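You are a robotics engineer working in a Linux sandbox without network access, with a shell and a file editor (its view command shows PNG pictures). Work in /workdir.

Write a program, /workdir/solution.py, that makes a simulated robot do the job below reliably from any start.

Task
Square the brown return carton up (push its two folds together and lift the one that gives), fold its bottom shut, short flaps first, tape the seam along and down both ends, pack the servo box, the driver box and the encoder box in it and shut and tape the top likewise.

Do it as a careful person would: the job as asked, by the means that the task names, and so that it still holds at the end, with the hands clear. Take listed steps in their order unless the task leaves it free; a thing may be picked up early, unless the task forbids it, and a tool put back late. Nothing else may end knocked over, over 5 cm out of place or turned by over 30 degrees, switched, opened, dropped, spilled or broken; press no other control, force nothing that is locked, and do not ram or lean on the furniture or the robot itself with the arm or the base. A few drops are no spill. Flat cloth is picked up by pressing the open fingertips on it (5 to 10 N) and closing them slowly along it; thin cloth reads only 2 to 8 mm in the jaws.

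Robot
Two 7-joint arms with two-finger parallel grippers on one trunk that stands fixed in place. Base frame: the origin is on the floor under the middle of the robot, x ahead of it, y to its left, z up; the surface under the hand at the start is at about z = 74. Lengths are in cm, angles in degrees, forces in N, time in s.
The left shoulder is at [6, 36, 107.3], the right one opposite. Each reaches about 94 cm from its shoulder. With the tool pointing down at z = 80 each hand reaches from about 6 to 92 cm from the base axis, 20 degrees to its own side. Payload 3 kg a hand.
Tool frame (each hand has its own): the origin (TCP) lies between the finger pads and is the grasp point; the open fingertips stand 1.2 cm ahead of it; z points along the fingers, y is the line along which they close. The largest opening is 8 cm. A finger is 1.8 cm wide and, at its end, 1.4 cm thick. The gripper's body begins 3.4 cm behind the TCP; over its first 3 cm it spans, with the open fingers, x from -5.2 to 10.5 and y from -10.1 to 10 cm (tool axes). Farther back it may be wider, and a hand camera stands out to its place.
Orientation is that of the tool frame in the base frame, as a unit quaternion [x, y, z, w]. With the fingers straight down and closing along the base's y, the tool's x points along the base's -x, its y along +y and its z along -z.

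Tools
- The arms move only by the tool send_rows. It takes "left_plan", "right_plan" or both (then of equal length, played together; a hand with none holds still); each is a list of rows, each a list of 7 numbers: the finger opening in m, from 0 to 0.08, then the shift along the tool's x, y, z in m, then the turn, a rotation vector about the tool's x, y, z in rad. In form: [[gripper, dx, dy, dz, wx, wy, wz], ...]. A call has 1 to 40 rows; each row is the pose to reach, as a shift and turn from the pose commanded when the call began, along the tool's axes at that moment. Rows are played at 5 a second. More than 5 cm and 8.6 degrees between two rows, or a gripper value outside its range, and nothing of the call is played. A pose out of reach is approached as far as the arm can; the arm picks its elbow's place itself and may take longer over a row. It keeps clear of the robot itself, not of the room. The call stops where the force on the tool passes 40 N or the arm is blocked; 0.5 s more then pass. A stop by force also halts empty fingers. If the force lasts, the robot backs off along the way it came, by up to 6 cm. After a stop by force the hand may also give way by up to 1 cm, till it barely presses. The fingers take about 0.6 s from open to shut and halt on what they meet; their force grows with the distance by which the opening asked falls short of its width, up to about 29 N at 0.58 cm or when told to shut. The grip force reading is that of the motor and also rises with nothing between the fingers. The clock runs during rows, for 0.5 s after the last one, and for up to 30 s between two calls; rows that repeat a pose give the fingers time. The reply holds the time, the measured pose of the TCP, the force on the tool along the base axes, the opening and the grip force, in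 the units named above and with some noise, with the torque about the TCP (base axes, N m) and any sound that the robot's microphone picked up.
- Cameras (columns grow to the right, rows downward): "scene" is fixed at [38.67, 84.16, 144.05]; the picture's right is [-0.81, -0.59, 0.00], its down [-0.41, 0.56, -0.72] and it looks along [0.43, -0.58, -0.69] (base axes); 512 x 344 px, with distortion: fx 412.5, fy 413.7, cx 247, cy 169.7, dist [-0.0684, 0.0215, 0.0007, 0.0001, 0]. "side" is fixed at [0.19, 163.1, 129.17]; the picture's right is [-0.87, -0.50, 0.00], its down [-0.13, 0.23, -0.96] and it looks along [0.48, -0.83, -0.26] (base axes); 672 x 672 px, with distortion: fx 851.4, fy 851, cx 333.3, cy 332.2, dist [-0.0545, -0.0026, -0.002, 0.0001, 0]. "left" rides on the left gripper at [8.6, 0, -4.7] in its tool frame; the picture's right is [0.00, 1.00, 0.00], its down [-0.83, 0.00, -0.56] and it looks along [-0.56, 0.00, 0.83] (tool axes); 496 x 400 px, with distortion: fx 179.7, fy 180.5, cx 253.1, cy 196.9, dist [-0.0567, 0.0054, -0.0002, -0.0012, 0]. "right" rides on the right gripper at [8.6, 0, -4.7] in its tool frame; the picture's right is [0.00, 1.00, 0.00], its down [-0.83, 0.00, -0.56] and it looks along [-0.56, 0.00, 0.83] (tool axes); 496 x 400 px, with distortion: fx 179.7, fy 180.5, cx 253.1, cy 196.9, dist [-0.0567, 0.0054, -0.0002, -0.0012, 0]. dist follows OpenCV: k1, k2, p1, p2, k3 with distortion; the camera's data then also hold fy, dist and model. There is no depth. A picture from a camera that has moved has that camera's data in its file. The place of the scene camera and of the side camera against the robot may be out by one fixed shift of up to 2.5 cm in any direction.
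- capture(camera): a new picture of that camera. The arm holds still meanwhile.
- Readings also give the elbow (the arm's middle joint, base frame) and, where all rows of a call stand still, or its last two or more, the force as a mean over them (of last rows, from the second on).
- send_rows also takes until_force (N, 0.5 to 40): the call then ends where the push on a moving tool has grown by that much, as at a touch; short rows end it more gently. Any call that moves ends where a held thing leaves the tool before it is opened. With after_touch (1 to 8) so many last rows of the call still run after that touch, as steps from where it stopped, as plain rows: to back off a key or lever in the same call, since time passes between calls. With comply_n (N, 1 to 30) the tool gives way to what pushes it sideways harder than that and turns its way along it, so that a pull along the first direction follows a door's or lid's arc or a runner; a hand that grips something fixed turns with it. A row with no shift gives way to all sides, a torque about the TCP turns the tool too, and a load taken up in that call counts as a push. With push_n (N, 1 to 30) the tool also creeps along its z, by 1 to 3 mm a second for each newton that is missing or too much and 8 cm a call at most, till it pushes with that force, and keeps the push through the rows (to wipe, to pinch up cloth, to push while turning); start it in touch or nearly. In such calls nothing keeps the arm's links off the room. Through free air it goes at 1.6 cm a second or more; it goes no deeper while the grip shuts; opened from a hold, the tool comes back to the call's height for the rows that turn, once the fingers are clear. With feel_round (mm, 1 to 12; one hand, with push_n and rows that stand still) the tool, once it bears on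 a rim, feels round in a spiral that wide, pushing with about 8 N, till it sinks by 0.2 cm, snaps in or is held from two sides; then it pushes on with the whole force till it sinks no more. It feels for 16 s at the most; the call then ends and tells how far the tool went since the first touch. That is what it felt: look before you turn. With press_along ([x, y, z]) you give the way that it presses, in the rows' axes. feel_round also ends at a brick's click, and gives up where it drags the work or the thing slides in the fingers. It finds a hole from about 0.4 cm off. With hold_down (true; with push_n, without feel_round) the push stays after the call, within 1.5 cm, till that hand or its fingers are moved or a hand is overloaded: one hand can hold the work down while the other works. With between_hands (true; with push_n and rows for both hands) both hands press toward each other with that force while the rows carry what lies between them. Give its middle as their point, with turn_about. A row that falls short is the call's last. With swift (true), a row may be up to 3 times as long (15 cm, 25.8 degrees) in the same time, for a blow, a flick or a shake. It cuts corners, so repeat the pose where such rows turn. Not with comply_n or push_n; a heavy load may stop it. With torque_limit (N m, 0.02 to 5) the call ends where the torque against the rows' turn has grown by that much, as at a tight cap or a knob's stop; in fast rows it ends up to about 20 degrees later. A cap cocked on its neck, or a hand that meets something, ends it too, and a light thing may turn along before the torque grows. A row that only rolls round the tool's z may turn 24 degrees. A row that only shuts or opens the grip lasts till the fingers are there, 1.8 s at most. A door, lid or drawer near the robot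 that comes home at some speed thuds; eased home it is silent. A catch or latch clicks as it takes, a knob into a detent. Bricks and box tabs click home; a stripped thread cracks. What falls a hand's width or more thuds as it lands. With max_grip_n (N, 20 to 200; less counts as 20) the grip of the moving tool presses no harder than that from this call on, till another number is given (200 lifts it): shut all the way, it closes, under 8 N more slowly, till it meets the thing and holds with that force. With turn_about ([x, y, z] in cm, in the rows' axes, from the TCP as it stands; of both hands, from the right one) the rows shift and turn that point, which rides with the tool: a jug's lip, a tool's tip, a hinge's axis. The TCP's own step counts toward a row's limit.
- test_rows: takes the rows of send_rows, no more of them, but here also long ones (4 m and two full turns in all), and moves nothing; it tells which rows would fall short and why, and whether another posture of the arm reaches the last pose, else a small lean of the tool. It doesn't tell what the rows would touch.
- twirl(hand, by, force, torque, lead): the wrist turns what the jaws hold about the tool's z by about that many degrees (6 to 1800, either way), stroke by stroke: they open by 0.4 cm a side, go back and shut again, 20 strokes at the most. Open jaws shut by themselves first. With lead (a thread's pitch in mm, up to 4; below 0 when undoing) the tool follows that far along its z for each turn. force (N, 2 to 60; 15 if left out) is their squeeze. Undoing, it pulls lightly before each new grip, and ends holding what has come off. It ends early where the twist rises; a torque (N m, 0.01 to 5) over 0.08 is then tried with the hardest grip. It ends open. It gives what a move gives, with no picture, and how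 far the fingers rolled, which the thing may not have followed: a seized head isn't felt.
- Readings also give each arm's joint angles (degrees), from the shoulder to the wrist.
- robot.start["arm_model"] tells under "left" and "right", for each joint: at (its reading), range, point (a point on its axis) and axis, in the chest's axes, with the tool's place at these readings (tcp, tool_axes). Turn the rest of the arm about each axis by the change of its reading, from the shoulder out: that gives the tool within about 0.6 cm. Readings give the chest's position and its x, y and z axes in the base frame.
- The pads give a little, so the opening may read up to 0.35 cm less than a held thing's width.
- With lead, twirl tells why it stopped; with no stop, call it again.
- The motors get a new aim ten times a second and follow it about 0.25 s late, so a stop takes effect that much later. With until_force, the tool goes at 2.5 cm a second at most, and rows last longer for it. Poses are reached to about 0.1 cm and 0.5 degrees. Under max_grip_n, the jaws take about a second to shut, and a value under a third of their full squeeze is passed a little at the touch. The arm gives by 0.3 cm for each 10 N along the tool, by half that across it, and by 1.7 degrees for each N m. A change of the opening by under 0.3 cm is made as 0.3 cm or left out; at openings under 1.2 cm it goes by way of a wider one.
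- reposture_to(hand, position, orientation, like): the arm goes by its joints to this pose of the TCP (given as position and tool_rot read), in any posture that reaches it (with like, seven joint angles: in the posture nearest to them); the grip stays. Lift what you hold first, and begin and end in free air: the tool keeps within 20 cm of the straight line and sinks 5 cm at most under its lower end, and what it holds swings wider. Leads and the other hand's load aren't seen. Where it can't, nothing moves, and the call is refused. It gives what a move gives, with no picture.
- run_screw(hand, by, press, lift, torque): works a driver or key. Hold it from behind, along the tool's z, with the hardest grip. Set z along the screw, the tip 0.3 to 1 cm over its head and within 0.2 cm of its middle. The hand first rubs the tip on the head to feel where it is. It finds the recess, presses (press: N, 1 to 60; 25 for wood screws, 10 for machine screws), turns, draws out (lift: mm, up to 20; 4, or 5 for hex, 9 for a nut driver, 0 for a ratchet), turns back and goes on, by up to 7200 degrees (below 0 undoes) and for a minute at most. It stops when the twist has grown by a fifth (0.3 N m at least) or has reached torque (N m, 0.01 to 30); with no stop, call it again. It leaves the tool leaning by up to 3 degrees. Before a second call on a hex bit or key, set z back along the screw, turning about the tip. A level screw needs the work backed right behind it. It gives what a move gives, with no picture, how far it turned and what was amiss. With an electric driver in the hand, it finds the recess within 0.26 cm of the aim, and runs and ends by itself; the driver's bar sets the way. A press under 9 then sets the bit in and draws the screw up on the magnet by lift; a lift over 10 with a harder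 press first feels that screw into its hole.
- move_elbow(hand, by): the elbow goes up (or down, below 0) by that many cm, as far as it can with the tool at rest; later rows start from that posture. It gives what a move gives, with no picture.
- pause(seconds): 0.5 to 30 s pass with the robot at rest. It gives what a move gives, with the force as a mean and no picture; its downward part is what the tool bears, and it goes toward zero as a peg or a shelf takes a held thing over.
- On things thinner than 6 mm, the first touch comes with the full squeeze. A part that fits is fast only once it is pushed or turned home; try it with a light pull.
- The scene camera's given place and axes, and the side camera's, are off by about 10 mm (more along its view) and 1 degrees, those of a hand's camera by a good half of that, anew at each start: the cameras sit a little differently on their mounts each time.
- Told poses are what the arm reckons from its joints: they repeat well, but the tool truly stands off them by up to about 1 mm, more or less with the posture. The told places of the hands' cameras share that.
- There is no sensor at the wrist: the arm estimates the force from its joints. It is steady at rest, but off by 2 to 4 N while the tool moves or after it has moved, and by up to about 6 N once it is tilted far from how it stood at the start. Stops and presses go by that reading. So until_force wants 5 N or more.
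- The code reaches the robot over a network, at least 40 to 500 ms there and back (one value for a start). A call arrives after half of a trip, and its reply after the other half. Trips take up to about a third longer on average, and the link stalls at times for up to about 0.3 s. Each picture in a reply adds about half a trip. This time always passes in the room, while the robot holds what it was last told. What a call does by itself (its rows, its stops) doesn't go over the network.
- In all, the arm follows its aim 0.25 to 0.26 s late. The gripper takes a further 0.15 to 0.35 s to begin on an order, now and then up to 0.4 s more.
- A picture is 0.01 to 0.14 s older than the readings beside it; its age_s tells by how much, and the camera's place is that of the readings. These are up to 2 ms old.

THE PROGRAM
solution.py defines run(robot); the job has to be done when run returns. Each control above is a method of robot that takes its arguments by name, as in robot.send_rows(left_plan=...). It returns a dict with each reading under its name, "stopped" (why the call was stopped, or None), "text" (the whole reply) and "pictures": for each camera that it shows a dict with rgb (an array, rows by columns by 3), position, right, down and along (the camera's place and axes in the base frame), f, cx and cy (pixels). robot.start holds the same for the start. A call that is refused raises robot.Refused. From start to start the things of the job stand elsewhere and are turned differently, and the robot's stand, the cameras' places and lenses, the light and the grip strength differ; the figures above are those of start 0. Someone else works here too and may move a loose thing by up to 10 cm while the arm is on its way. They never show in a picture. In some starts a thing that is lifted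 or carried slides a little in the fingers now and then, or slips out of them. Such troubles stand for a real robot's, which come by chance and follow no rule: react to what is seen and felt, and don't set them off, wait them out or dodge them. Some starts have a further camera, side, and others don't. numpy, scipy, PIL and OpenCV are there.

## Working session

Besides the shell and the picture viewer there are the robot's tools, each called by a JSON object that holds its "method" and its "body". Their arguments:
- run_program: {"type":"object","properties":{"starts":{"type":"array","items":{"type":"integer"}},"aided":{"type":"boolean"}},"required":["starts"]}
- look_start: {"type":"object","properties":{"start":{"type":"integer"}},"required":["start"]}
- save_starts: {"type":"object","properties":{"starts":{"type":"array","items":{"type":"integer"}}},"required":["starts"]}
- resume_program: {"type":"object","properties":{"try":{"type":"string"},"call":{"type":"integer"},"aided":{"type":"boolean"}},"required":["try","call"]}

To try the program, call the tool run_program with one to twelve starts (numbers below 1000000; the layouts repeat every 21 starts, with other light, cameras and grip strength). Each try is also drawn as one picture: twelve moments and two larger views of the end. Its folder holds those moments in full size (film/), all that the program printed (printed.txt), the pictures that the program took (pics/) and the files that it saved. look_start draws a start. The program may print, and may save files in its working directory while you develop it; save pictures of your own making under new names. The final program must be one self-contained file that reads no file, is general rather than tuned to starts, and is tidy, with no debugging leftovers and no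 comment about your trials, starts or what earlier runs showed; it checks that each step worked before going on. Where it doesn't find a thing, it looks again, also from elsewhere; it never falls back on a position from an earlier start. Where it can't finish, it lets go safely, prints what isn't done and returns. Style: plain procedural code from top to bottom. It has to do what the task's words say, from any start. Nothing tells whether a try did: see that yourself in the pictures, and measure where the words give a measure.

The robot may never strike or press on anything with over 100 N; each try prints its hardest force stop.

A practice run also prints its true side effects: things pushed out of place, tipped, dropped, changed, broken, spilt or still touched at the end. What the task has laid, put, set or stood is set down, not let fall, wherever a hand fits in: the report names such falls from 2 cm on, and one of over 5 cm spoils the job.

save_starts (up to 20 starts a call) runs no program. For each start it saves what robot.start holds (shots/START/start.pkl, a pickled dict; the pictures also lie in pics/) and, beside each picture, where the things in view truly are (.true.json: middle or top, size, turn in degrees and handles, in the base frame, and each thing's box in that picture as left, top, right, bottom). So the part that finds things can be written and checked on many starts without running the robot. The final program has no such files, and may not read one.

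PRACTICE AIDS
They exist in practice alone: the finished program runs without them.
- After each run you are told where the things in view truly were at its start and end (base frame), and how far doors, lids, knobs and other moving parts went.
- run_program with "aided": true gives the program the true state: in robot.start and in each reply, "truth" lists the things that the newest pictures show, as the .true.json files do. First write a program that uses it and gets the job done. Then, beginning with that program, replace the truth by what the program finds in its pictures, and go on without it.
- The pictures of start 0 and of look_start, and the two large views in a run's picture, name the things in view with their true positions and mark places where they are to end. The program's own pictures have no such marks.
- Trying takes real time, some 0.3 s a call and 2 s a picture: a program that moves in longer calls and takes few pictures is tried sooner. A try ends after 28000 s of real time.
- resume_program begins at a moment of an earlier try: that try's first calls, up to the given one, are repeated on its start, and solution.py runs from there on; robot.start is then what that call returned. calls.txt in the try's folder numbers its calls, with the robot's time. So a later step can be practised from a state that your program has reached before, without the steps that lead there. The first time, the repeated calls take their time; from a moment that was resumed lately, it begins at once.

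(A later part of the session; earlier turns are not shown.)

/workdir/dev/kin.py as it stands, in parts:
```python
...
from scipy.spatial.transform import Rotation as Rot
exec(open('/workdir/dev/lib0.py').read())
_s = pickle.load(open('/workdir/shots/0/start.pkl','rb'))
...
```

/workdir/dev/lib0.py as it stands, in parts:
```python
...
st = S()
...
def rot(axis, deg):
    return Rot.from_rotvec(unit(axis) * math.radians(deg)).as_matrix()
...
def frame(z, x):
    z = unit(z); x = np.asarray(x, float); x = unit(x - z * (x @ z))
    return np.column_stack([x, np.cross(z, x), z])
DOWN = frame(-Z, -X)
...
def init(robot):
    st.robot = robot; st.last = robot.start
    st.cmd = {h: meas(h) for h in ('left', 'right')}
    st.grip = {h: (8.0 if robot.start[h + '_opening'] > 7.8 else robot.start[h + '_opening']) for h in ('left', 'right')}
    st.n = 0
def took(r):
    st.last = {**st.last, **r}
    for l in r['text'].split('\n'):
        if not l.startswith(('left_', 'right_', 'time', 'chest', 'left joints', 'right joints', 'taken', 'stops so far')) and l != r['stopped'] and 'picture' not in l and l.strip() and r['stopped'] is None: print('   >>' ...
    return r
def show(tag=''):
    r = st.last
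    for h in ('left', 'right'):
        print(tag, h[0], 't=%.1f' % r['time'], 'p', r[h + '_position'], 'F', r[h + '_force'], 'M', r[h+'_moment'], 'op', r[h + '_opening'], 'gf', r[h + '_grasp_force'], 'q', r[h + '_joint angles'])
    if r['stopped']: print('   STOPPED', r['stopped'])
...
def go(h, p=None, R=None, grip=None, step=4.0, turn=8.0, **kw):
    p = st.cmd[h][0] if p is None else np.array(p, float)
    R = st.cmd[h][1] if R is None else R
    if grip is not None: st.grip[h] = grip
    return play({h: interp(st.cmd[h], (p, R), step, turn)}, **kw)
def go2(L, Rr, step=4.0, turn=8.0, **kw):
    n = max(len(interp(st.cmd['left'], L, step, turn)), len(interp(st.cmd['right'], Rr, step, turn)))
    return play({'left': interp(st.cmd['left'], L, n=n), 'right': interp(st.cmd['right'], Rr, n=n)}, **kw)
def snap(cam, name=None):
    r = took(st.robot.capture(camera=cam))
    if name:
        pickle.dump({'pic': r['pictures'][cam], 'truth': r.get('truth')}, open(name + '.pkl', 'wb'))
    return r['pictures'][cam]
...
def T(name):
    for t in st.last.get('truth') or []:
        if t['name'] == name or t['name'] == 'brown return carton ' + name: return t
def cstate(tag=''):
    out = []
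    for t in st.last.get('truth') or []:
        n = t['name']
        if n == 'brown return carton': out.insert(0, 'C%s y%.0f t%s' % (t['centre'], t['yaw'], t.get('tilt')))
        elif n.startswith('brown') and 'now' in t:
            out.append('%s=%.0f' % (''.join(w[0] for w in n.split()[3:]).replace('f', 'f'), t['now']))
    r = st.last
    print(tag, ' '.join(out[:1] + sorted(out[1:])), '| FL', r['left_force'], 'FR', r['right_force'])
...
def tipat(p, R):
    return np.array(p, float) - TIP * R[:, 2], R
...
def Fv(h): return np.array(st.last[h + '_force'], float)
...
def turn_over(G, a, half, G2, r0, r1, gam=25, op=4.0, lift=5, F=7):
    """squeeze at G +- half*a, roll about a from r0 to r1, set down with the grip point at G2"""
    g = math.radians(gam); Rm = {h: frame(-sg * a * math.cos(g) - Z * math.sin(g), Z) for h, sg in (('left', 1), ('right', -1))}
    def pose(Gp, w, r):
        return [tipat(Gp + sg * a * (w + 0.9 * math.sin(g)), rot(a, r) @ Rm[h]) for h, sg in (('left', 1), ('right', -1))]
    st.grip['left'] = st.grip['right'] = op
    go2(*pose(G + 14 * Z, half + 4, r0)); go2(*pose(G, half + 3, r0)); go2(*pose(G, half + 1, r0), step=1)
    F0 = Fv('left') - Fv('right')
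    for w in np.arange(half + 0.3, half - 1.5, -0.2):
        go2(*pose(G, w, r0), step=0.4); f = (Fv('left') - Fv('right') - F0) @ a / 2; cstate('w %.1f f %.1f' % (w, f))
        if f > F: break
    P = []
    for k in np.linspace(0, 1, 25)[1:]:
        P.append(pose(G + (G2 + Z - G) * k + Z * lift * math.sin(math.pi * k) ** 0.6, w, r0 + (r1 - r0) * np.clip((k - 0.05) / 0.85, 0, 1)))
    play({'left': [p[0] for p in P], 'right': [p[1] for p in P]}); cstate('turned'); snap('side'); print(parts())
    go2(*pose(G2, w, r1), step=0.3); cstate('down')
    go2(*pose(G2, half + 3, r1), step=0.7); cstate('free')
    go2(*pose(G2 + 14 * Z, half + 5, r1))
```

{"method": "resume_program", "body": {"try": "016_start6", "call": 39, "aided": true}}

```text
start 6: the program ran to its end; ended at 192 s after 23 calls; force stops 1, the hardest at 44 N; side effects: none; picture: runs/017_start6/film.png
truly, at the start (base frame, cm): brown return carton middle [73.8, 34.0, 74.2], turned -99.0 degrees; servo box middle [65.6, 67.5, 76.1], turned 174.0 degrees; brown return carton inside top [69.9, 34.6, 81.3], turned -99.0 degrees; driver box middle [84.7, 67.3, 75.5], turned -116.0 degrees; encoder box middle [74.3, -18.6, 75.7], turned 60.0 degrees; brown return carton right bottom flap middle [63.5, 18.5, 74.4], turned to -0.0 degrees (shut 90.0, open 0.0); brown return carton back bottom flap middle [63.5, 21.5, 75.1], turned to 0.0 degrees (shut 90.0, open 0.0); brown return carton back wall middle [71.6, 20.2, 75.1], turned to 178.0 degrees (shut 90.0, open 0.0); brown return carton back top flap middle [79.6, 18.9, 75.1], turned to 0.0 degrees (shut 90.0, open 0.0); brown return carton front bottom flap middle [65.8, 35.3, 74.2], turned to 0.0 degrees (shut 90.0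, open 0.0); red tape gun middle [82.2, -1.8, 76.9], turned 3.0 degrees; brown return carton left bottom flap middle [66.6, 38.2, 74.8], turned to 0.0 degrees (shut 90.0, open 0.0)
truly, at the end (base frame, cm): brown return carton middle [67.1, 26.7, 74.2], turned -55.0 degrees; servo box middle [65.6, 67.5, 76.1], turned 174.0 degrees; driver box middle [84.7, 67.3, 75.5], turned -116.0 degrees; encoder box middle [74.3, -18.6, 75.7], turned 60.0 degrees; brown return carton back bottom flap middle [63.9, 17.0, 87.1], turned to 0.1 degrees (shut 90.0, open 0.0); brown return carton back wall middle [70.6, 21.6, 87.1], turned to 116.4 degrees (shut 90.0, open 0.0); brown return carton left top flap middle [69.5, 36.8, 80.7], turned to 1.2 degrees (shut 90.0, open 0.0); brown return carton right bottom flap middle [68.2, 11.4, 80.6], turned to 1.2 degrees (shut 90.0, open 0.0); brown return carton back top flap middle [77.3, 26.2, 87.1], turned to 0.0 degrees (shut 90.0, open 0.0); brown return carton right wall middle [74.6, 15.8, 80.6], turned to 63.6 degrees (shut 90.0, open 0.0); brown return carton left wall middle [63.1, 32.5, 80.7], turned to 63.6 degrees (shut 90.0, open 0.0); brown return carton right top flap middle [81.0, 20.2, 80.5], turned to -0.0 degrees (shut 90.0, open 0.0); brown return carton front top flap middle [73.8, 31.3, 74.3], turned to 1.2 degrees (shut 90.0, open 0.0); brown return carton left bottom flap middle [56.7, 28.1, 80.7], turned to 0.0 degrees (shut 90.0, open 0.0); red tape gun middle [82.2, -1.8, 76.9], turned 3.0 degrees; brown return carton front bottom flap middle [60.4, 22.1, 74.3], turned to 1.3 degrees (shut 90.0, open 0.0)
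truly, parts that move: brown return carton right bottom flap turns from 90 (shut) to 0 (open) degrees: -0 at the start, -0 to 2.3 on the way, 1.2 at the end; brown return carton back bottom flap turns from 90 (shut) to 0 (open) degrees: 0 at the start, 0 to 0.1 on the way, 0.1 at the end; brown return carton back wall turns from 90 (shut) to 0 (open) degrees: 178 at the start, 45 to 178 on the way, 116.4 at the end; brown return carton back top flap turns from 90 (shut) to 0 (open) degrees: 0 at the start, 0 to 0 on the way, 0 at the end; brown return carton front bottom flap turns from 90 (shut) to 0 (open) degrees: 0 at the start, 0 to 1.3 on the way, 1.3 at the end; brown return carton left bottom flap turns from 90 (shut) to 0 (open) degrees: 0 at the start, 0 to 0 on the way, 0 at the end; brown return carton left wall turns from 90 (shut) to 0 (open) degrees: 135 at the start, 30.5 to 135 on the way, 63.6 at the end; brown return carton right wall turns from 90 (shut) to 0 (open) degrees: 135 at the start, 30.5 to 135 on the way, 63.6 at the end
{'name': 'brown return carton back bottom flap', 'centre': [63.9, 17.0, 87.1], 'handles': [[63.5, 12.8, 87.1]], 'moves': 'turns', 'axis': [0.57, -0.82, 0.0], 'pivot': [66.9, 19.0, 87.1], 'now': 0.1, 'shut_open': [90.0, 0.0]}
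back wall {'name': 'brown return carton back wall', 'centre': [70.6, 21.6, 87.1], 'moves': 'turns', 'axis': [-0.82, -0.57, 0.0], 'pivot': [76.3, 13.3, 86.9], 'now': 116.4, 'shut_open': [90.0, 0.0]}
left top flap {'name': 'brown return carton left top flap', 'centre': [69.5, 36.8, 80.7], 'handles': [[71.8, 38.4, 80.7]], 'moves': 'turns', 'axis': [-0.25, 0.37, -0.9], 'pivot': [66.5, 34.9, 80.7], 'now': 1.2, 'shut_open': [90.0, 0.0]}
right bottom flap {'name': 'brown return carton right bottom flap', 'centre': [68.2, 11.4, 80.6], 'handles': [[65.4, 10.7, 78.6]], 'moves': 'turns', 'axis': [-0.25, 0.37, -0.9], 'pivot': [71.2, 13.4, 80.5], 'now': 1.2, 'shut_open': [90.0, 0.0]}
back top flap {'name': 'brown return carton back top flap', 'centre': [77.3, 26.2, 87.1], 'handles': [[79.6, 27.7, 87.1]], 'moves': 'turns', 'axis': [-0.57, 0.82, 0.0], 'pivot': [74.4, 24.2, 87.1], 'now': 0.0, 'shut_open': [90.0, 0.0]}
right wall {'name': 'brown return carton right wall', 'centre': [74.6, 15.8, 80.6], 'moves': 'turns', 'axis': [-0.82, -0.57, 0.0], 'pivot': [72.8, 18.5, 74.3], 'now': 63.6, 'shut_open': [90.0, 0.0]}
left wall {'name': 'brown return carton left wall', 'centre': [63.1, 32.5, 80.7], 'moves': 'turns', 'axis': [-0.82, -0.57, 0.0], 'pivot': [64.9, 29.8, 86.9], 'now': 63.6, 'shut_open': [90.0, 0.0]}
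right top flap {'name': 'brown return carton right top flap', 'centre': [81.0, 20.2, 80.5], 'handles': [[83.2, 21.7, 80.5]], 'moves': 'turns', 'axis': [0.25, -0.37, 0.9], 'pivot': [78.1, 18.1, 80.5], 'now': -0.0, 'shut_open': [90.0, 0.0]}
front top flap {'name': 'brown return carton front top flap', 'centre': [73.8, 31.3, 74.3], 'handles': [[76.0, 32.9, 74.3]], 'moves': 'turns', 'axis': [0.57, -0.82, 0.0], 'pivot': [70.9, 29.3, 74.2], 'now': 1.2, 'shut_open': [90.0, 0.0]}
left bottom flap {'name': 'brown return carton left bottom flap', 'centre': [56.7, 28.1, 80.7], 'handles': [[55.0, 25.7, 82.7]], 'moves': 'turns', 'axis': [0.25, -0.37, 0.9], 'pivot': [59.6, 30.1, 80.7], 'now': 0.0, 'shut_open': [90.0, 0.0]}
front bottom flap {'name': 'brown return carton front bottom flap', 'centre': [60.4, 22.1, 74.3], 'handles': [[56.3, 23.2, 74.3]], 'moves': 'turns', 'axis': [-0.57, 0.82, 0.0], 'pivot': [63.3, 24.1, 74.2], 'now': 1.3, 'shut_open': [90.0, 0.0]}
```

```bash
cd /workdir; cut -c1-200 runs/017_start6/printed.txt | head -24; cat runs/017_start6/calls.txt | tail -24
```

```text
w 10.7 f -0.3 C[67.3, 22.1, 74.2] y-91 t0 bbf=0 btf=0 bw=96 fbf=0 ftf=0 lbf=-0 ltf=-0 lw=84 rbf=-0 rtf=-0 rw=84 | FL [-0.5, -2.3, -0.3] FR [-3.3, -2.6, 1.9]
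w 10.5 f 0.6 C[67.3, 22.1, 74.2] y-91 t0 bbf=0 btf=0 bw=96 fbf=0 ftf=0 lbf=-0 ltf=-0 lw=84 rbf=-0 rtf=-0 rw=84 | FL [-0.3, -0.7, -0.2] FR [-2.8, -2.8, 2.6]
w 10.3 f 1.7 C[67.2, 21.7, 74.2] y-88 t0 bbf=0 btf=0 bw=93 fbf=0 ftf=0 lbf=-0 ltf=-0 lw=87 rbf=-0 rtf=-0 rw=87 | FL [-0.5, 0.4, -0.1] FR [-1.9, -3.8, 2.5]
w 10.1 f 4.4 C[67.2, 21.6, 74.2] y-88 t0 bbf=0 btf=0 bw=93 fbf=0 ftf=0 lbf=-0 ltf=-0 lw=87 rbf=-0 rtf=-0 rw=87 | FL [-0.7, 3.0, 0.1] FR [-1.5, -6.6, 2.1]
w 9.9 f 0.8 C[67.4, 21.6, 76.2] y-87 t12 bbf=0 btf=0 bw=106 fbf=0 ftf=0 lbf=-0 ltf=-0 lw=74 rbf=-0 rtf=-0 rw=74 | FL [-0.9, -0.4, -0.1] FR [-2.2, -2.8, 1.6]
w 9.7 f 0.8 C[67.7, 21.9, 76.8] y-85 t15 bbf=0 btf=0 bw=112 fbf=0 ftf=0 lbf=-0 ltf=-0 lw=68 rbf=-0 rtf=-0 rw=68 | FL [-1.1, -0.6, 0.1] FR [-1.2, -3.1, 1.8]
w 9.5 f 0.5 C[67.9, 22.0, 77.3] y-84 t18 bbf=0 btf=0 bw=116 fbf=0 ftf=0 lbf=-0 ltf=-0 lw=64 rbf=0 rtf=-0 rw=64 | FL [-0.3, -0.5, 0.1] FR [-1.3, -2.4, 2.4]
w 9.3 f 1.6 C[67.9, 22.1, 77.5] y-84 t20 bbf=0 btf=0 bw=118 fbf=0 ftf=0 lbf=-0 ltf=-0 lw=62 rbf=1 rtf=-0 rw=62 | FL [-0.6, 0.5, 0.2] FR [-1.6, -3.6, 3.1]
w 9.1 f 1.3 C[68.0, 22.1, 78.0] y-84 t22 bbf=0 btf=0 bw=121 fbf=0 ftf=0 lbf=-0 ltf=-0 lw=59 rbf=2 rtf=-0 rw=59 | FL [-0.6, 0.4, 0.5] FR [-0.6, -3.1, 3.0]
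w 8.9 f 1.6 C[68.0, 22.1, 78.2] y-84 t24 bbf=0 btf=0 bw=123 fbf=0 ftf=0 lbf=-0 ltf=-0 lw=57 rbf=2 rtf=-0 rw=57 | FL [-0.6, 0.5, 0.6] FR [-0.9, -3.5, 2.4]
turned C[65.6, 30.7, 82.1] y-74 t40 bbf=0 btf=0 bw=150 fbf=0 ftf=4 lbf=-0 ltf=-2 lw=30 rbf=2 rtf=-0 rw=30 | FL [-0.5, -1.7, 1.9] FR [-4.1, -1.6, 3.0]
{'': {'name': 'brown return carton', 'centre': [65.6, 30.7, 82.1], 'size': [20.0, 9.1, 0.4], 'yaw': -74.0, 'tilt': 39, 'foot_top_z': [78.0, 86.2]}, 'inside': {'name': 'brown return carton inside', 'to
down C[65.0, 30.4, 82.7] y-74 t49 bbf=0 btf=0 bw=148 fbf=0 ftf=4 lbf=-0 ltf=-1 lw=32 rbf=1 rtf=-0 rw=32 | FL [-0.3, -1.2, 1.6] FR [-2.0, -3.0, 4.5]
free C[65.0, 27.4, 76.5] y-62 t13 bbf=0 btf=0 bw=121 fbf=0 ftf=3 lbf=-0 ltf=1 lw=59 rbf=1 rtf=-0 rw=59 | FL [-0.4, -3.0, -0.1] FR [-2.8, -2.2, 3.7]
end C[67.1, 26.7, 74.2] y-55 t0 bbf=0 btf=0 bw=116 fbf=1 ftf=1 lbf=0 ltf=1 lw=64 rbf=1 rtf=-0 rw=64 | FL [0.1, -2.2, -0.9] FR [-1.3, -1.8, 2.6]
 l t=192.0 p [71.72, 40.72, 99.84] F [0.1, -2.2, -0.9] M [-0.28, 0.02, -0.16] op 4.0 gf 0.2 q [-40.0, 61.0, 37.5, 59.0, 29.3, 106.4, 110.0]
 r t=192.0 p [71.06, 6.99, 99.99] F [-1.3, -1.8, 2.6] M [0.12, 0.01, -0.37] op 4.0 gf 0.1 q [9.8, 51.1, 16.6, 69.2, 64.1, 73.2, 112.8]
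 {'name': 'brown return carton', 'centre': [67.1, 26.7, 74.2], 'size': [20.0, 9.1, 0.4], 'yaw': -55.0, 'tilt': 0, 'foot_top_z': [74.0, 74.3]}
back bottom flap {'name': 'brown return carton back bottom flap', 'centre': [63.9, 17.0, 87.1], 'handles': [[63.5, 12.8, 87.1]], 'moves': 'turns', 'axis': [0.57, -0.82, 0.0], 'pivot': [66.9, 19.0, 87.
back wall {'name': 'brown return carton back wall', 'centre': [70.6, 21.6, 87.1], 'moves': 'turns', 'axis': [-0.82, -0.57, 0.0], 'pivot': [76.3, 13.3, 86.9], 'now': 116.4, 'shut_open': [90.0, 0.0]}
left top flap {'name': 'brown return carton left top flap', 'centre': [69.5, 36.8, 80.7], 'handles': [[71.8, 38.4, 80.7]], 'moves': 'turns', 'axis': [-0.25, 0.37, -0.9], 'pivot': [66.5, 34.9, 80.7], '
right bottom flap {'name': 'brown return carton right bottom flap', 'centre': [68.2, 11.4, 80.6], 'handles': [[65.4, 10.7, 78.6]], 'moves': 'turns', 'axis': [-0.25, 0.37, -0.9], 'pivot': [71.2, 13.4, 
back top flap {'name': 'brown return carton back top flap', 'centre': [77.3, 26.2, 87.1], 'handles': [[79.6, 27.7, 87.1]], 'moves': 'turns', 'axis': [-0.57, 0.82, 0.0], 'pivot': [74.4, 24.2, 87.1], 'n
right wall {'name': 'brown return carton right wall', 'centre': [74.6, 15.8, 80.6], 'moves': 'turns', 'axis': [-0.82, -0.57, 0.0], 'pivot': [72.8, 18.5, 74.3], 'now': 63.6, 'shut_open': [90.0, 0.0]}
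39 155.2 s pause
40 155.6 s capture
41 159.9 s send_rows
42 161.7 s send_rows
43 163.8 s send_rows
44 165.2 s send_rows
45 166.4 s send_rows
46 167.6 s send_rows
47 168.7 s send_rows
48 169.8 s send_rows
49 170.9 s send_rows
50 172.1 s send_rows
51 173.2 s send_rows
52 174.3 s send_rows
53 175.4 s send_rows
54 181.2 s send_rows
55 181.6 s capture
56 183.7 s send_rows
57 186.1 s send_rows
58 188.6 s send_rows
59 189.0 s capture
60 189.7 s capture
61 190.3 s capture
62 192.0 s pause
```

View /workdir/runs/017_start6/film.png

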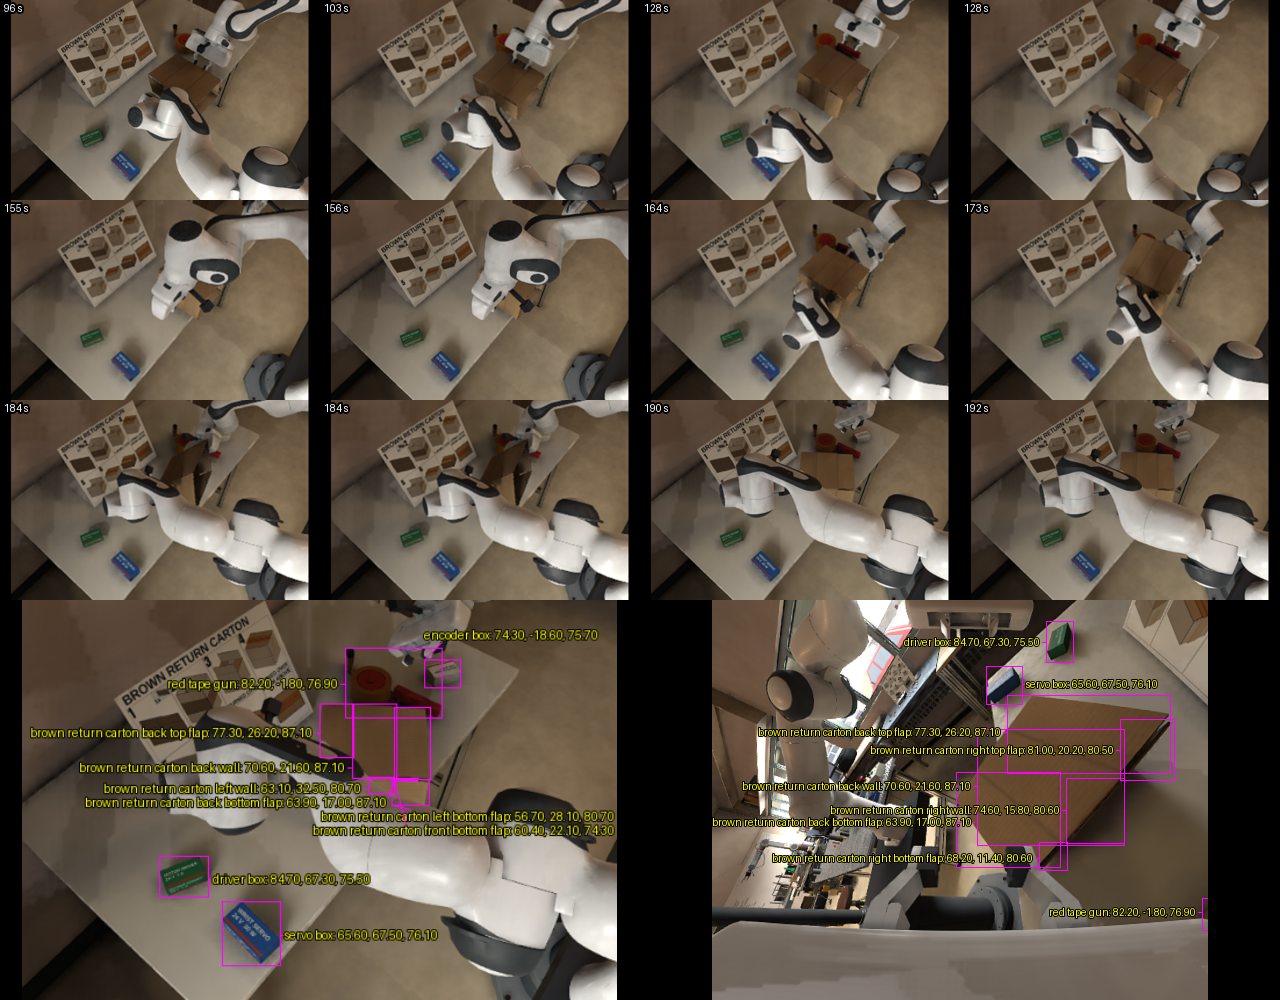

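```bash
cd /workdir; cat > dev/e12.py <<'E'
def run(robot):
    init(robot); snap('side')
    first = True
    for gam, r0, op, hh in [(25, 0, 4, 8), (5, 0, 4, 10), (25, -45, 0, 10), (10, -45, 0, 10)]:
        c = T('brown return carton'); C = np.array(c['centre']); a = rot(Z, c['yaw'] + 180) @ X
        th = math.radians(T('left wall')['now'])
        G = C - a * hh / math.tan(th); G[2] = 74 + hh; half = 10.37
        g = math.radians(gam); Rm = {h: frame(-sg * a * math.cos(g) - Z * math.sin(g), Z) for h, sg in (('left', 1), ('right', -1))}
        def pose(Gp, w, r):
            return [tipat(Gp + sg * a * (w + 0.9 * math.sin(g)), rot(a, r) @ Rm[h]) for h, sg in (('left', 1), ('right', -1))]
        st.grip['left'] = st.grip['right'] = op
        print('-----', gam, r0, op)
        if first: go2(*pose(G + 14 * Z, half + 4, r0))
        first = False
        go2(*pose(G, half + 3, r0)); go2(*pose(G, half + 1, r0), step=1)
        F0 = Fv('left') - Fv('right'); cstate('out')
        ok = False
        for w in np.arange(half + 0.3, half - 1.5, -0.15):
            go2(*pose(G, w, r0), step=0.4); f = (Fv('left') - Fv('right') - F0) @ a / 2; cstate('w %.2f f %.1f' % (w, f))
            if T('brown return carton')['tilt'] > 6: break
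            if f > 9: ok = True; break
        if ok:
            go2(*pose(G + 3 * Z, w, r0), step=0.6); cstate('lift'); took(robot.pause(seconds=5)); cstate('5 s'); snap('left'); snap('right')
            go2(*pose(G, w, r0), step=0.6); cstate('down')
        go2(*pose(G, half + 4, r0), step=0.5); cstate('free')
E
cat dev/lib0.py dev/e12.py > solution.py
python3 - <<'E'
s=open('/workdir/dev/lib0.py').read()
s=s.replace("""        elif n.startswith('brown') and 'now' in t:
""","""        elif n.startswith('brown') and 'now' in t and abs(t['now']) > 1.5 and 'back wall' not in n:
""")
open('/workdir/dev/lib0.py','w').write(s)
E
cat dev/lib0.py dev/e12.py > solution.py
```

```text
(no output)
```

{"method": "resume_program", "body": {"try": "016_start6", "call": 39, "aided": true}}

```text
start 6: the program ran to its end; ended at 234 s after 47 calls; force stops 0; side effects: none; picture: runs/018_start6/film.png
truly, at the start (base frame, cm): brown return carton middle [73.8, 34.0, 74.2], turned -99.0 degrees; servo box middle [65.6, 67.5, 76.1], turned 174.0 degrees; brown return carton inside top [69.9, 34.6, 81.3], turned -99.0 degrees; driver box middle [84.7, 67.3, 75.5], turned -116.0 degrees; encoder box middle [74.3, -18.6, 75.7], turned 60.0 degrees; brown return carton right bottom flap middle [63.5, 18.5, 74.4], turned to -0.0 degrees (shut 90.0, open 0.0); brown return carton back bottom flap middle [63.5, 21.5, 75.1], turned to 0.0 degrees (shut 90.0, open 0.0); brown return carton back wall middle [71.6, 20.2, 75.1], turned to 178.0 degrees (shut 90.0, open 0.0); brown return carton back top flap middle [79.6, 18.9, 75.1], turned to 0.0 degrees (shut 90.0, open 0.0); brown return carton front bottom flap middle [65.8, 35.3, 74.2], turned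 to 0.0 degrees (shut 90.0, open 0.0); red tape gun middle [82.2, -1.8, 76.9], turned 3.0 degrees; brown return carton left bottom flap middle [66.6, 38.2, 74.8], turned to 0.0 degrees (shut 90.0, open 0.0)
truly, at the end (base frame, cm): brown return carton middle [68.0, 20.4, 74.2], turned -87.0 degrees; servo box middle [65.6, 67.5, 76.1], turned 174.0 degrees; driver box middle [84.7, 67.3, 75.5], turned -116.0 degrees; encoder box middle [74.3, -18.6, 75.7], turned 60.0 degrees; brown return carton right wall middle [68.6, 9.5, 81.3], turned to 84.0 degrees (shut 90.0, open 0.0); brown return carton left wall middle [67.5, 29.8, 81.4], turned to 84.0 degrees (shut 90.0, open 0.0); brown return carton right bottom flap middle [60.9, 9.1, 81.3], turned to -0.0 degrees (shut 90.0, open 0.0); brown return carton right top flap middle [76.3, 9.9, 81.3], turned to -0.0 degrees (shut 90.0, open 0.0); brown return carton left bottom flap middle [59.8, 29.4, 81.4], turned to -0.0 degrees (shut 90.0, open 0.0); brown return carton left top flap middle [75.2, 30.3, 81.4], turned to -0.0 degrees (shut 90.0, open 0.0); brown return carton back wall middle [68.1, 19.0, 88.5], turned to 96.0 degrees (shut 90.0, open 0.0); brown return carton back bottom flap middle [60.0, 18.5, 88.5], turned to 0.0 degrees (shut 90.0, open 0.0); brown return carton back top flap middle [76.2, 19.4, 88.5], turned to 0.0 degrees (shut 90.0, open 0.0); red tape gun middle [82.2, -1.8, 76.9], turned 3.0 degrees; brown return carton front bottom flap middle [59.9, 20.0, 74.2], turned to 0.0 degrees (shut 90.0, open 0.0); brown return carton front top flap middle [76.1, 20.8, 74.2], turned to 0.2 degrees (shut 90.0, open 0.0)
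truly, parts that move: brown return carton right bottom flap turns from 90 (shut) to 0 (open) degrees: -0 at the start, -0 to -0 on the way, -0 at the end; brown return carton back bottom flap turns from 90 (shut) to 0 (open) degrees: 0 at the start, 0 to 0 on the way, 0 at the end; brown return carton back wall turns from 90 (shut) to 0 (open) degrees: 178 at the start, 89.8 to 178 on the way, 96 at the end; brown return carton back top flap turns from 90 (shut) to 0 (open) degrees: 0 at the start, 0 to 0 on the way, 0 at the end; brown return carton front bottom flap turns from 90 (shut) to 0 (open) degrees: 0 at the start, 0 to 0.1 on the way, 0 at the end; brown return carton left bottom flap turns from 90 (shut) to 0 (open) degrees: 0 at the start, 0 to 0 on the way, -0 at the end; brown return carton right wall turns from 90 (shut) to 0 (open) degrees: 84 at the start, 69.1 to 90.2 on the way, 84 at the end; brown return carton left wall turns from 90 (shut) to 0 (open) degrees: 84 at the start, 69.1 to 90.2 on the way, 84 at the end
 FR [-1.7, -5.6, 4.7]
w 10.37 f 3.5 C[67.4, 24.2, 74.2] y-91 t0 lw=70 rw=70 | FL [-1.1, 2.0, 1.1] FR [-1.7, -7.2, 5.2]
w 10.22 f 6.5 C[67.4, 24.1, 74.2] y-91 t0 lw=70 rw=70 | FL [-1.1, 5.0, 1.5] FR [-2.1, -10.3, 5.4]
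w 10.07 f 8.9 C[67.4, 24.1, 74.2] y-91 t0 lw=70 rw=70 | FL [-0.2, 7.5, 0.9] FR [-2.4, -12.6, 5.2]
w 9.92 f 11.2 C[67.5, 24.1, 74.2] y-91 t0 lw=70 rw=70 | FL [-1.0, 9.3, 1.4] FR [-2.9, -15.4, 7.8]
lift C[67.4, 21.3, 76.4] y-91 t1 lw=87 rw=87 | FL [-0.4, 5.3, -1.5] FR [-2.1, -9.8, 1.7]
5 s C[67.4, 21.3, 76.4] y-91 t1 lw=87 rw=87 | FL [-0.5, 5.5, -1.4] FR [-2.1, -10.1, 1.5]
down C[67.4, 21.4, 74.2] y-91 t0 lw=85 rw=85 | FL [-0.2, 5.5, 6.4] FR [-2.5, -10.8, 10.0]
free C[67.4, 21.4, 74.2] y-91 t0 lw=84 rw=84 | FL [-0.2, -4.2, -0.1] FR [-3.6, 0.2, 4.7]
----- 25 -45 0
out C[67.4, 21.4, 74.2] y-91 t0 lw=84 rw=84 | FL [-0.5, -3.1, -0.4] FR [-2.2, -4.5, 3.2]
w 10.67 f -0.4 C[67.4, 21.4, 74.2] y-91 t0 lw=84 rw=84 | FL [-0.6, -3.2, -0.2] FR [-3.0, -3.8, 3.3]
w 10.52 f -0.2 C[67.4, 21.4, 74.2] y-91 t0 lw=84 rw=84 | FL [-0.6, -2.8, 0.4] FR [-3.1, -3.8, 3.2]
w 10.37 f 1.5 C[67.4, 21.4, 74.2] y-91 t0 lw=84 rw=84 | FL [-0.4, -1.3, 0.0] FR [-2.7, -5.6, 2.4]
w 10.22 f 3.2 C[67.9, 21.2, 74.3] y-88 t1 lw=84 rw=84 | FL [-0.2, 0.5, -0.4] FR [-2.6, -7.3, 1.9]
w 10.07 f 3.1 C[67.8, 21.0, 75.0] y-88 t5 lw=81 rw=81 | FL [-0.1, 0.4, -0.3] FR [-3.0, -7.2, 2.7]
w 9.92 f 2.0 C[68.0, 21.3, 76.2] y-86 t12 lw=71 rw=71 | FL [0.1, -0.8, -0.8] FR [-2.7, -6.1, 2.5]
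free C[67.9, 23.2, 74.2] y-87 t0 lw=74 rw=74 | FL [-0.2, -2.2, -1.3] FR [-1.2, -1.3, 2.7]
----- 10 -45 0
out C[67.9, 23.2, 74.2] y-87 t0 lw=74 rw=74 | FL [-0.9, -2.4, 0.3] FR [-1.6, -2.5, 3.0]
w 10.67 f 1.1 C[67.9, 23.2, 74.2] y-87 t0 lw=74 rw=74 | FL [-1.6, -1.4, 0.2] FR [-1.3, -3.7, 3.3]
w 10.52 f 3.0 C[67.9, 23.1, 74.2] y-87 t0 lw=74 rw=74 | FL [-1.1, 0.6, 0.2] FR [-0.9, -5.4, 3.7]
w 10.37 f 5.5 C[67.9, 23.1, 74.2] y-87 t0 lw=74 rw=74 | FL [-1.6, 3.3, 0.6] FR [-0.7, -7.7, 3.7]
w 10.22 f 7.6 C[67.9, 23.0, 74.2] y-87 t0 lw=75 rw=75 | FL [-1.6, 5.5, 0.5] FR [-1.9, -9.7, 5.6]
w 10.07 f 9.1 C[67.9, 23.0, 74.2] y-87 t0 lw=75 rw=75 | FL [-2.7, 7.1, 1.0] FR [-1.0, -11.1, 6.3]
lift C[68.0, 20.4, 76.7] y-87 t1 lw=90 rw=90 | FL [-0.8, 3.7, -1.2] FR [-2.7, -7.1, 1.8]
5 s C[68.0, 20.4, 76.7] y-87 t1 lw=90 rw=90 | FL [-0.9, 3.9, -1.1] FR [-2.8, -6.9, 1.8]
down C[68.0, 20.4, 74.2] y-87 t0 lw=89 rw=89 | FL [-1.4, 5.3, 5.1] FR [-1.7, -9.9, 10.6]
free C[68.0, 20.4, 74.2] y-87 t0 lw=84 rw=84 | FL [0.0, -2.5, -1.1] FR [-1.0, -1.9, 1.9]
```

```bash
cd /workdir; cut -c1-200 $(ls -d runs/* | tail -1)/printed.txt
```

```text
----- 25 0 4
out C[67.3, 22.1, 74.2] y-91 t0 lw=84 rw=84 | FL [-0.4, -2.1, 0.0] FR [-2.6, -2.5, 3.5]
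w 10.67 f 0.0 C[67.3, 22.1, 74.2] y-91 t0 lw=84 rw=84 | FL [-0.4, -1.7, -0.4] FR [-3.9, -2.1, 2.8]
w 10.52 f -0.3 C[67.3, 22.1, 74.2] y-91 t0 lw=84 rw=84 | FL [-0.2, -2.0, -0.2] FR [-3.8, -1.8, 3.2]
w 10.37 f 0.4 C[67.3, 22.1, 74.2] y-91 t0 lw=84 rw=84 | FL [-0.3, -1.6, -0.1] FR [-3.5, -2.7, 3.4]
w 10.22 f 2.6 C[67.3, 22.1, 74.2] y-91 t0 lw=84 rw=84 | FL [-0.3, 0.7, 0.1] FR [-3.6, -4.9, 2.8]
w 10.07 f 2.3 C[67.3, 22.2, 75.1] y-91 t5 lw=77 rw=77 | FL [-0.3, -0.1, 0.0] FR [-2.7, -5.0, 2.5]
w 9.92 f 1.5 C[67.3, 22.6, 75.7] y-91 t9 lw=70 rw=70 | FL [-0.3, -0.7, -0.2] FR [-1.9, -4.1, 2.7]
free C[67.3, 24.3, 74.2] y-91 t0 lw=70 rw=70 | FL [-0.8, -2.0, 0.0] FR [-2.5, -3.2, 2.9]
----- 5 0 4
out C[67.3, 24.3, 74.2] y-91 t0 lw=70 rw=70 | FL [-1.1, -2.6, 0.2] FR [-1.4, -4.9, 3.1]
w 10.67 f -0.2 C[67.4, 24.2, 74.2] y-91 t0 lw=69 rw=69 | FL [-0.9, -2.0, 0.4] FR [-1.7, -3.8, 4.6]
w 10.52 f 1.6 C[67.4, 24.2, 74.2] y-91 t0 lw=69 rw=69 | FL [-0.8, -0.1, 0.8] FR [-1.7, -5.6, 4.7]
w 10.37 f 3.5 C[67.4, 24.2, 74.2] y-91 t0 lw=70 rw=70 | FL [-1.1, 2.0, 1.1] FR [-1.7, -7.2, 5.2]
w 10.22 f 6.5 C[67.4, 24.1, 74.2] y-91 t0 lw=70 rw=70 | FL [-1.1, 5.0, 1.5] FR [-2.1, -10.3, 5.4]
w 10.07 f 8.9 C[67.4, 24.1, 74.2] y-91 t0 lw=70 rw=70 | FL [-0.2, 7.5, 0.9] FR [-2.4, -12.6, 5.2]
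w 9.92 f 11.2 C[67.5, 24.1, 74.2] y-91 t0 lw=70 rw=70 | FL [-1.0, 9.3, 1.4] FR [-2.9, -15.4, 7.8]
lift C[67.4, 21.3, 76.4] y-91 t1 lw=87 rw=87 | FL [-0.4, 5.3, -1.5] FR [-2.1, -9.8, 1.7]
5 s C[67.4, 21.3, 76.4] y-91 t1 lw=87 rw=87 | FL [-0.5, 5.5, -1.4] FR [-2.1, -10.1, 1.5]
down C[67.4, 21.4, 74.2] y-91 t0 lw=85 rw=85 | FL [-0.2, 5.5, 6.4] FR [-2.5, -10.8, 10.0]
free C[67.4, 21.4, 74.2] y-91 t0 lw=84 rw=84 | FL [-0.2, -4.2, -0.1] FR [-3.6, 0.2, 4.7]
----- 25 -45 0
out C[67.4, 21.4, 74.2] y-91 t0 lw=84 rw=84 | FL [-0.5, -3.1, -0.4] FR [-2.2, -4.5, 3.2]
w 10.67 f -0.4 C[67.4, 21.4, 74.2] y-91 t0 lw=84 rw=84 | FL [-0.6, -3.2, -0.2] FR [-3.0, -3.8, 3.3]
w 10.52 f -0.2 C[67.4, 21.4, 74.2] y-91 t0 lw=84 rw=84 | FL [-0.6, -2.8, 0.4] FR [-3.1, -3.8, 3.2]
w 10.37 f 1.5 C[67.4, 21.4, 74.2] y-91 t0 lw=84 rw=84 | FL [-0.4, -1.3, 0.0] FR [-2.7, -5.6, 2.4]
w 10.22 f 3.2 C[67.9, 21.2, 74.3] y-88 t1 lw=84 rw=84 | FL [-0.2, 0.5, -0.4] FR [-2.6, -7.3, 1.9]
w 10.07 f 3.1 C[67.8, 21.0, 75.0] y-88 t5 lw=81 rw=81 | FL [-0.1, 0.4, -0.3] FR [-3.0, -7.2, 2.7]
w 9.92 f 2.0 C[68.0, 21.3, 76.2] y-86 t12 lw=71 rw=71 | FL [0.1, -0.8, -0.8] FR [-2.7, -6.1, 2.5]
free C[67.9, 23.2, 74.2] y-87 t0 lw=74 rw=74 | FL [-0.2, -2.2, -1.3] FR [-1.2, -1.3, 2.7]
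----- 10 -45 0
out C[67.9, 23.2, 74.2] y-87 t0 lw=74 rw=74 | FL [-0.9, -2.4, 0.3] FR [-1.6, -2.5, 3.0]
w 10.67 f 1.1 C[67.9, 23.2, 74.2] y-87 t0 lw=74 rw=74 | FL [-1.6, -1.4, 0.2] FR [-1.3, -3.7, 3.3]
w 10.52 f 3.0 C[67.9, 23.1, 74.2] y-87 t0 lw=74 rw=74 | FL [-1.1, 0.6, 0.2] FR [-0.9, -5.4, 3.7]
w 10.37 f 5.5 C[67.9, 23.1, 74.2] y-87 t0 lw=74 rw=74 | FL [-1.6, 3.3, 0.6] FR [-0.7, -7.7, 3.7]
w 10.22 f 7.6 C[67.9, 23.0, 74.2] y-87 t0 lw=75 rw=75 | FL [-1.6, 5.5, 0.5] FR [-1.9, -9.7, 5.6]
w 10.07 f 9.1 C[67.9, 23.0, 74.2] y-87 t0 lw=75 rw=75 | FL [-2.7, 7.1, 1.0] FR [-1.0, -11.1, 6.3]
lift C[68.0, 20.4, 76.7] y-87 t1 lw=90 rw=90 | FL [-0.8, 3.7, -1.2] FR [-2.7, -7.1, 1.8]
5 s C[68.0, 20.4, 76.7] y-87 t1 lw=90 rw=90 | FL [-0.9, 3.9, -1.1] FR [-2.8, -6.9, 1.8]
down C[68.0, 20.4, 74.2] y-87 t0 lw=89 rw=89 | FL [-1.4, 5.3, 5.1] FR [-1.7, -9.9, 10.6]
free C[68.0, 20.4, 74.2] y-87 t0 lw=84 rw=84 | FL [0.0, -2.5, -1.1] FR [-1.0, -1.9, 1.9]
```

```bash
cd /workdir; cat > dev/e13.py <<'E'
def run(robot):
    init(robot); snap('side')
    c = T('brown return carton'); C = np.array(c['centre'])
    P = np.array([67, 24, 75.3])
    go('right', [55, -10, 100])
    for ax, a, op in [('y', 0, 4), ('y', 10, 4), ('y', 15, 4), ('y', 20, 4), ('y', 25, 4), ('y', 40, 4), ('y', -25, 4), ('x', 10, 4), ('x', 25, 0), ('x', 40, 0)]:
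        R = DOWN @ rot(Y if ax == 'y' else X, a)
        low = 0.9 * abs(math.sin(math.radians(a))) if ax == 'y' else (op / 2 + 1.4) * abs(math.sin(math.radians(a)))
        st.grip['left'] = op
        go('left', *tipat(P + (low + 2) * Z, R)); F0 = Fv('left')
        for d in np.arange(0.0, -1.2, -0.15):
            go('left', *tipat(P + (low + d) * Z, R), step=0.5)
            if (Fv('left') - F0)[2] > 8: break
        c0 = np.array(T('brown return carton')['centre']); f0 = Fv('left') - F0
        go('left', *tipat(P + (low + d) * Z + 2 * Y, R), step=0.4); c1 = np.array(T('brown return carton')['centre']); f1 = Fv('left') - F0
        go('left', *tipat(P + (low + d) * Z, R), step=0.4); c2 = np.array(T('brown return carton')['centre']); f2 = Fv('left') - F0
        print(ax, a, op, 'd %.2f' % d, 'F', f0, f1, f2, 'moved', c1 - c0, c2 - c1)
        go('left', *tipat(P + (low + 2) * Z, R))
E
cat dev/lib0.py dev/e13.py > solution.py
```

```text
(no output)
```

{"method": "resume_program", "body": {"try": "012_start6", "call": 6, "aided": true}}

```text
start 6: the program ran to its end; ended at 141 s after 88 calls; force stops 0; side effects: none; picture: runs/019_start6/film.png
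truly, at the start (base frame, cm): brown return carton middle [73.8, 34.0, 74.2], turned -99.0 degrees; servo box middle [65.6, 67.5, 76.1], turned 174.0 degrees; brown return carton inside top [69.9, 34.6, 81.3], turned -99.0 degrees; driver box middle [84.7, 67.3, 75.5], turned -116.0 degrees; encoder box middle [74.3, -18.6, 75.7], turned 60.0 degrees; brown return carton right bottom flap middle [63.5, 18.5, 74.4], turned to -0.0 degrees (shut 90.0, open 0.0); brown return carton back bottom flap middle [63.5, 21.5, 75.1], turned to 0.0 degrees (shut 90.0, open 0.0); brown return carton back wall middle [71.6, 20.2, 75.1], turned to 178.0 degrees (shut 90.0, open 0.0); brown return carton back top flap middle [79.6, 18.9, 75.1], turned to 0.0 degrees (shut 90.0, open 0.0); brown return carton front bottom flap middle [65.8, 35.3, 74.2], turned to 0.0 degrees (shut 90.0, open 0.0); red tape gun middle [82.2, -1.8, 76.9], turned 3.0 degrees; brown return carton left bottom flap middle [66.6, 38.2, 74.8], turned to 0.0 degrees (shut 90.0, open 0.0)
truly, at the end (base frame, cm): brown return carton middle [68.5, 33.6, 74.2], turned -92.0 degrees; servo box middle [65.6, 67.5, 76.1], turned 174.0 degrees; brown return carton inside top [64.5, 33.7, 81.3], turned -92.0 degrees; driver box middle [84.7, 67.3, 75.5], turned -116.0 degrees; encoder box middle [74.3, -18.6, 75.7], turned 60.0 degrees; brown return carton back wall middle [68.1, 19.6, 75.1], turned to 178.0 degrees (shut 90.0, open 0.0); brown return carton right wall middle [68.0, 16.6, 74.4], turned to 2.0 degrees (shut 90.0, open 0.0); brown return carton back bottom flap middle [59.9, 19.9, 75.1], turned to 0.0 degrees (shut 90.0, open 0.0); brown return carton back top flap middle [76.2, 19.4, 75.1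], turned to 0.0 degrees (shut 90.0, open 0.0); brown return carton right bottom flap middle [60.2, 16.8, 74.4], turned to -0.0 degrees (shut 90.0, open 0.0); brown return carton front bottom flap middle [60.3, 33.9, 74.2], turned to 0.0 degrees (shut 90.0, open 0.0); brown return carton left wall middle [68.5, 36.6, 74.8], turned to 2.0 degrees (shut 90.0, open 0.0); brown return carton front top flap middle [76.6, 33.4, 74.2], turned to 0.0 degrees (shut 90.0, open 0.0); brown return carton left bottom flap middle [60.8, 36.9, 74.8], turned to 0.0 degrees (shut 90.0, open 0.0); brown return carton left top flap middle [76.3, 36.4, 74.8], turned to 0.0 degrees (shut 90.0, open 0.0); red tape gun middle [82.2, -1.8, 76.9], turned 3.0 degrees
truly, parts that move: brown return carton right bottom flap turns from 90 (shut) to 0 (open) degrees: -0 at the start, -0 to -0 on the way, -0 at the end; brown return carton back bottom flap turns from 90 (shut) to 0 (open) degrees: 0 at the start, 0 to 0 on the way, 0 at the end; brown return carton back wall turns from 90 (shut) to 0 (open) degrees: 178 at the start, 178 to 178 on the way, 178 at the end; brown return carton back top flap turns from 90 (shut) to 0 (open) degrees: 0 at the start, 0 to 0 on the way, 0 at the end; brown return carton front bottom flap turns from 90 (shut) to 0 (open) degrees: 0 at the start, 0 to 0 on the way, 0 at the end; brown return carton left bottom flap turns from 90 (shut) to 0 (open) degrees: 0 at the start, 0 to 0 on the way, 0 at the end; brown return carton left wall turns from 90 (shut) to 0 (open) degrees: 2 at the start, 2 to 2 on the way, 2 at the end; brown return carton right wall turns from 90 (shut) to 0 (open) degrees: 2 at the start, 2 to 2 on the way, 2 at the end
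y 0 4 d -0.60 F [-4.   1.6 11.9] [-0.8 -4.  10. ] [-0.1  3.2  9.3] moved [0.1 1.5 0. ] [ 0.  -1.6  0. ]
y 10 4 d -0.60 F [-4.3  1.1 11. ] [ 1.2 -3.   8.5] [-0.2  5.4  9.2] moved [0.1 1.8 0. ] [ 0.  -1.6  0. ]
y 15 4 d -0.60 F [-3.6 -0.7 10.6] [ 0.  -3.9  8.6] [0.4 4.  8.2] moved [0.1 1.7 0. ] [ 0.1 -1.5  0. ]
y 20 4 d -0.60 F [-3.   1.3 10.2] [ 1.7 -3.9  8.7] [-0.1  4.4  9.7] moved [0.1 1.6 0. ] [-0.1 -1.6  0. ]
y 25 4 d -0.60 F [-3.5  0.  10.8] [ 0.  -3.8  8.6] [-0.1  4.3 10.1] moved [0.1 1.6 0. ] [ 0.1 -1.5  0. ]
y 40 4 d -0.60 F [-4.5  1.3 10.3] [ 0.4 -3.4  8.4] [0.6 4.3 9.4] moved [0.1 1.7 0. ] [ 0.1 -1.6  0. ]
y -25 4 d -0.60 F [-1.4  2.1 11.3] [-1.1 -3.1 10.1] [-1.   4.4  9.6] moved [0.1 1.6 0. ] [ 0.  -1.6  0. ]
x 10 4 d -0.60 F [-3.7  0.5  8.3] [-0.8 -3.4  7.3] [-3.7  3.1  9.3] moved [0.1 1.8 0. ] [ 0.  -1.5  0. ]
x 25 0 d -0.60 F [-2.5  1.4  9.6] [ 0.4 -3.   8.8] [-2.2  4.4  9.8] moved [0.1 1.7 0. ] [-0.1 -1.5  0. ]
x 40 0 d 0.00 F [-5.4 -3.3 19.3] [ 0.8 -6.7 17.4] [-1.2  6.4 15.8] moved [0.2 1.8 0. ] [ 0.1 -1.2  0. ]
```

```bash
cd /workdir; cat > dev/e11.py <<'E'
def run(robot):
    init(robot); snap('scene'); st.grip['left'] = st.grip['right'] = 4
    C = np.array([67.3, 22.1, 74.2]); a = rot(Z, -1) @ Y
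    G = C - a * 1.0; G[2] = 84
    turn_over(G, a, 10.37, np.array([71, 24, 74 + 11.6]), -45, 45, gam=8, F=8)
    snap('side'); snap('scene'); snap('left'); took(robot.pause(seconds=0.5)); cstate('end'); show()
E
sed -i "s/snap('side'); print(parts())/snap('side')/" dev/lib0.py
cat dev/lib0.py dev/e11.py > solution.py
```

```text
(no output)
```

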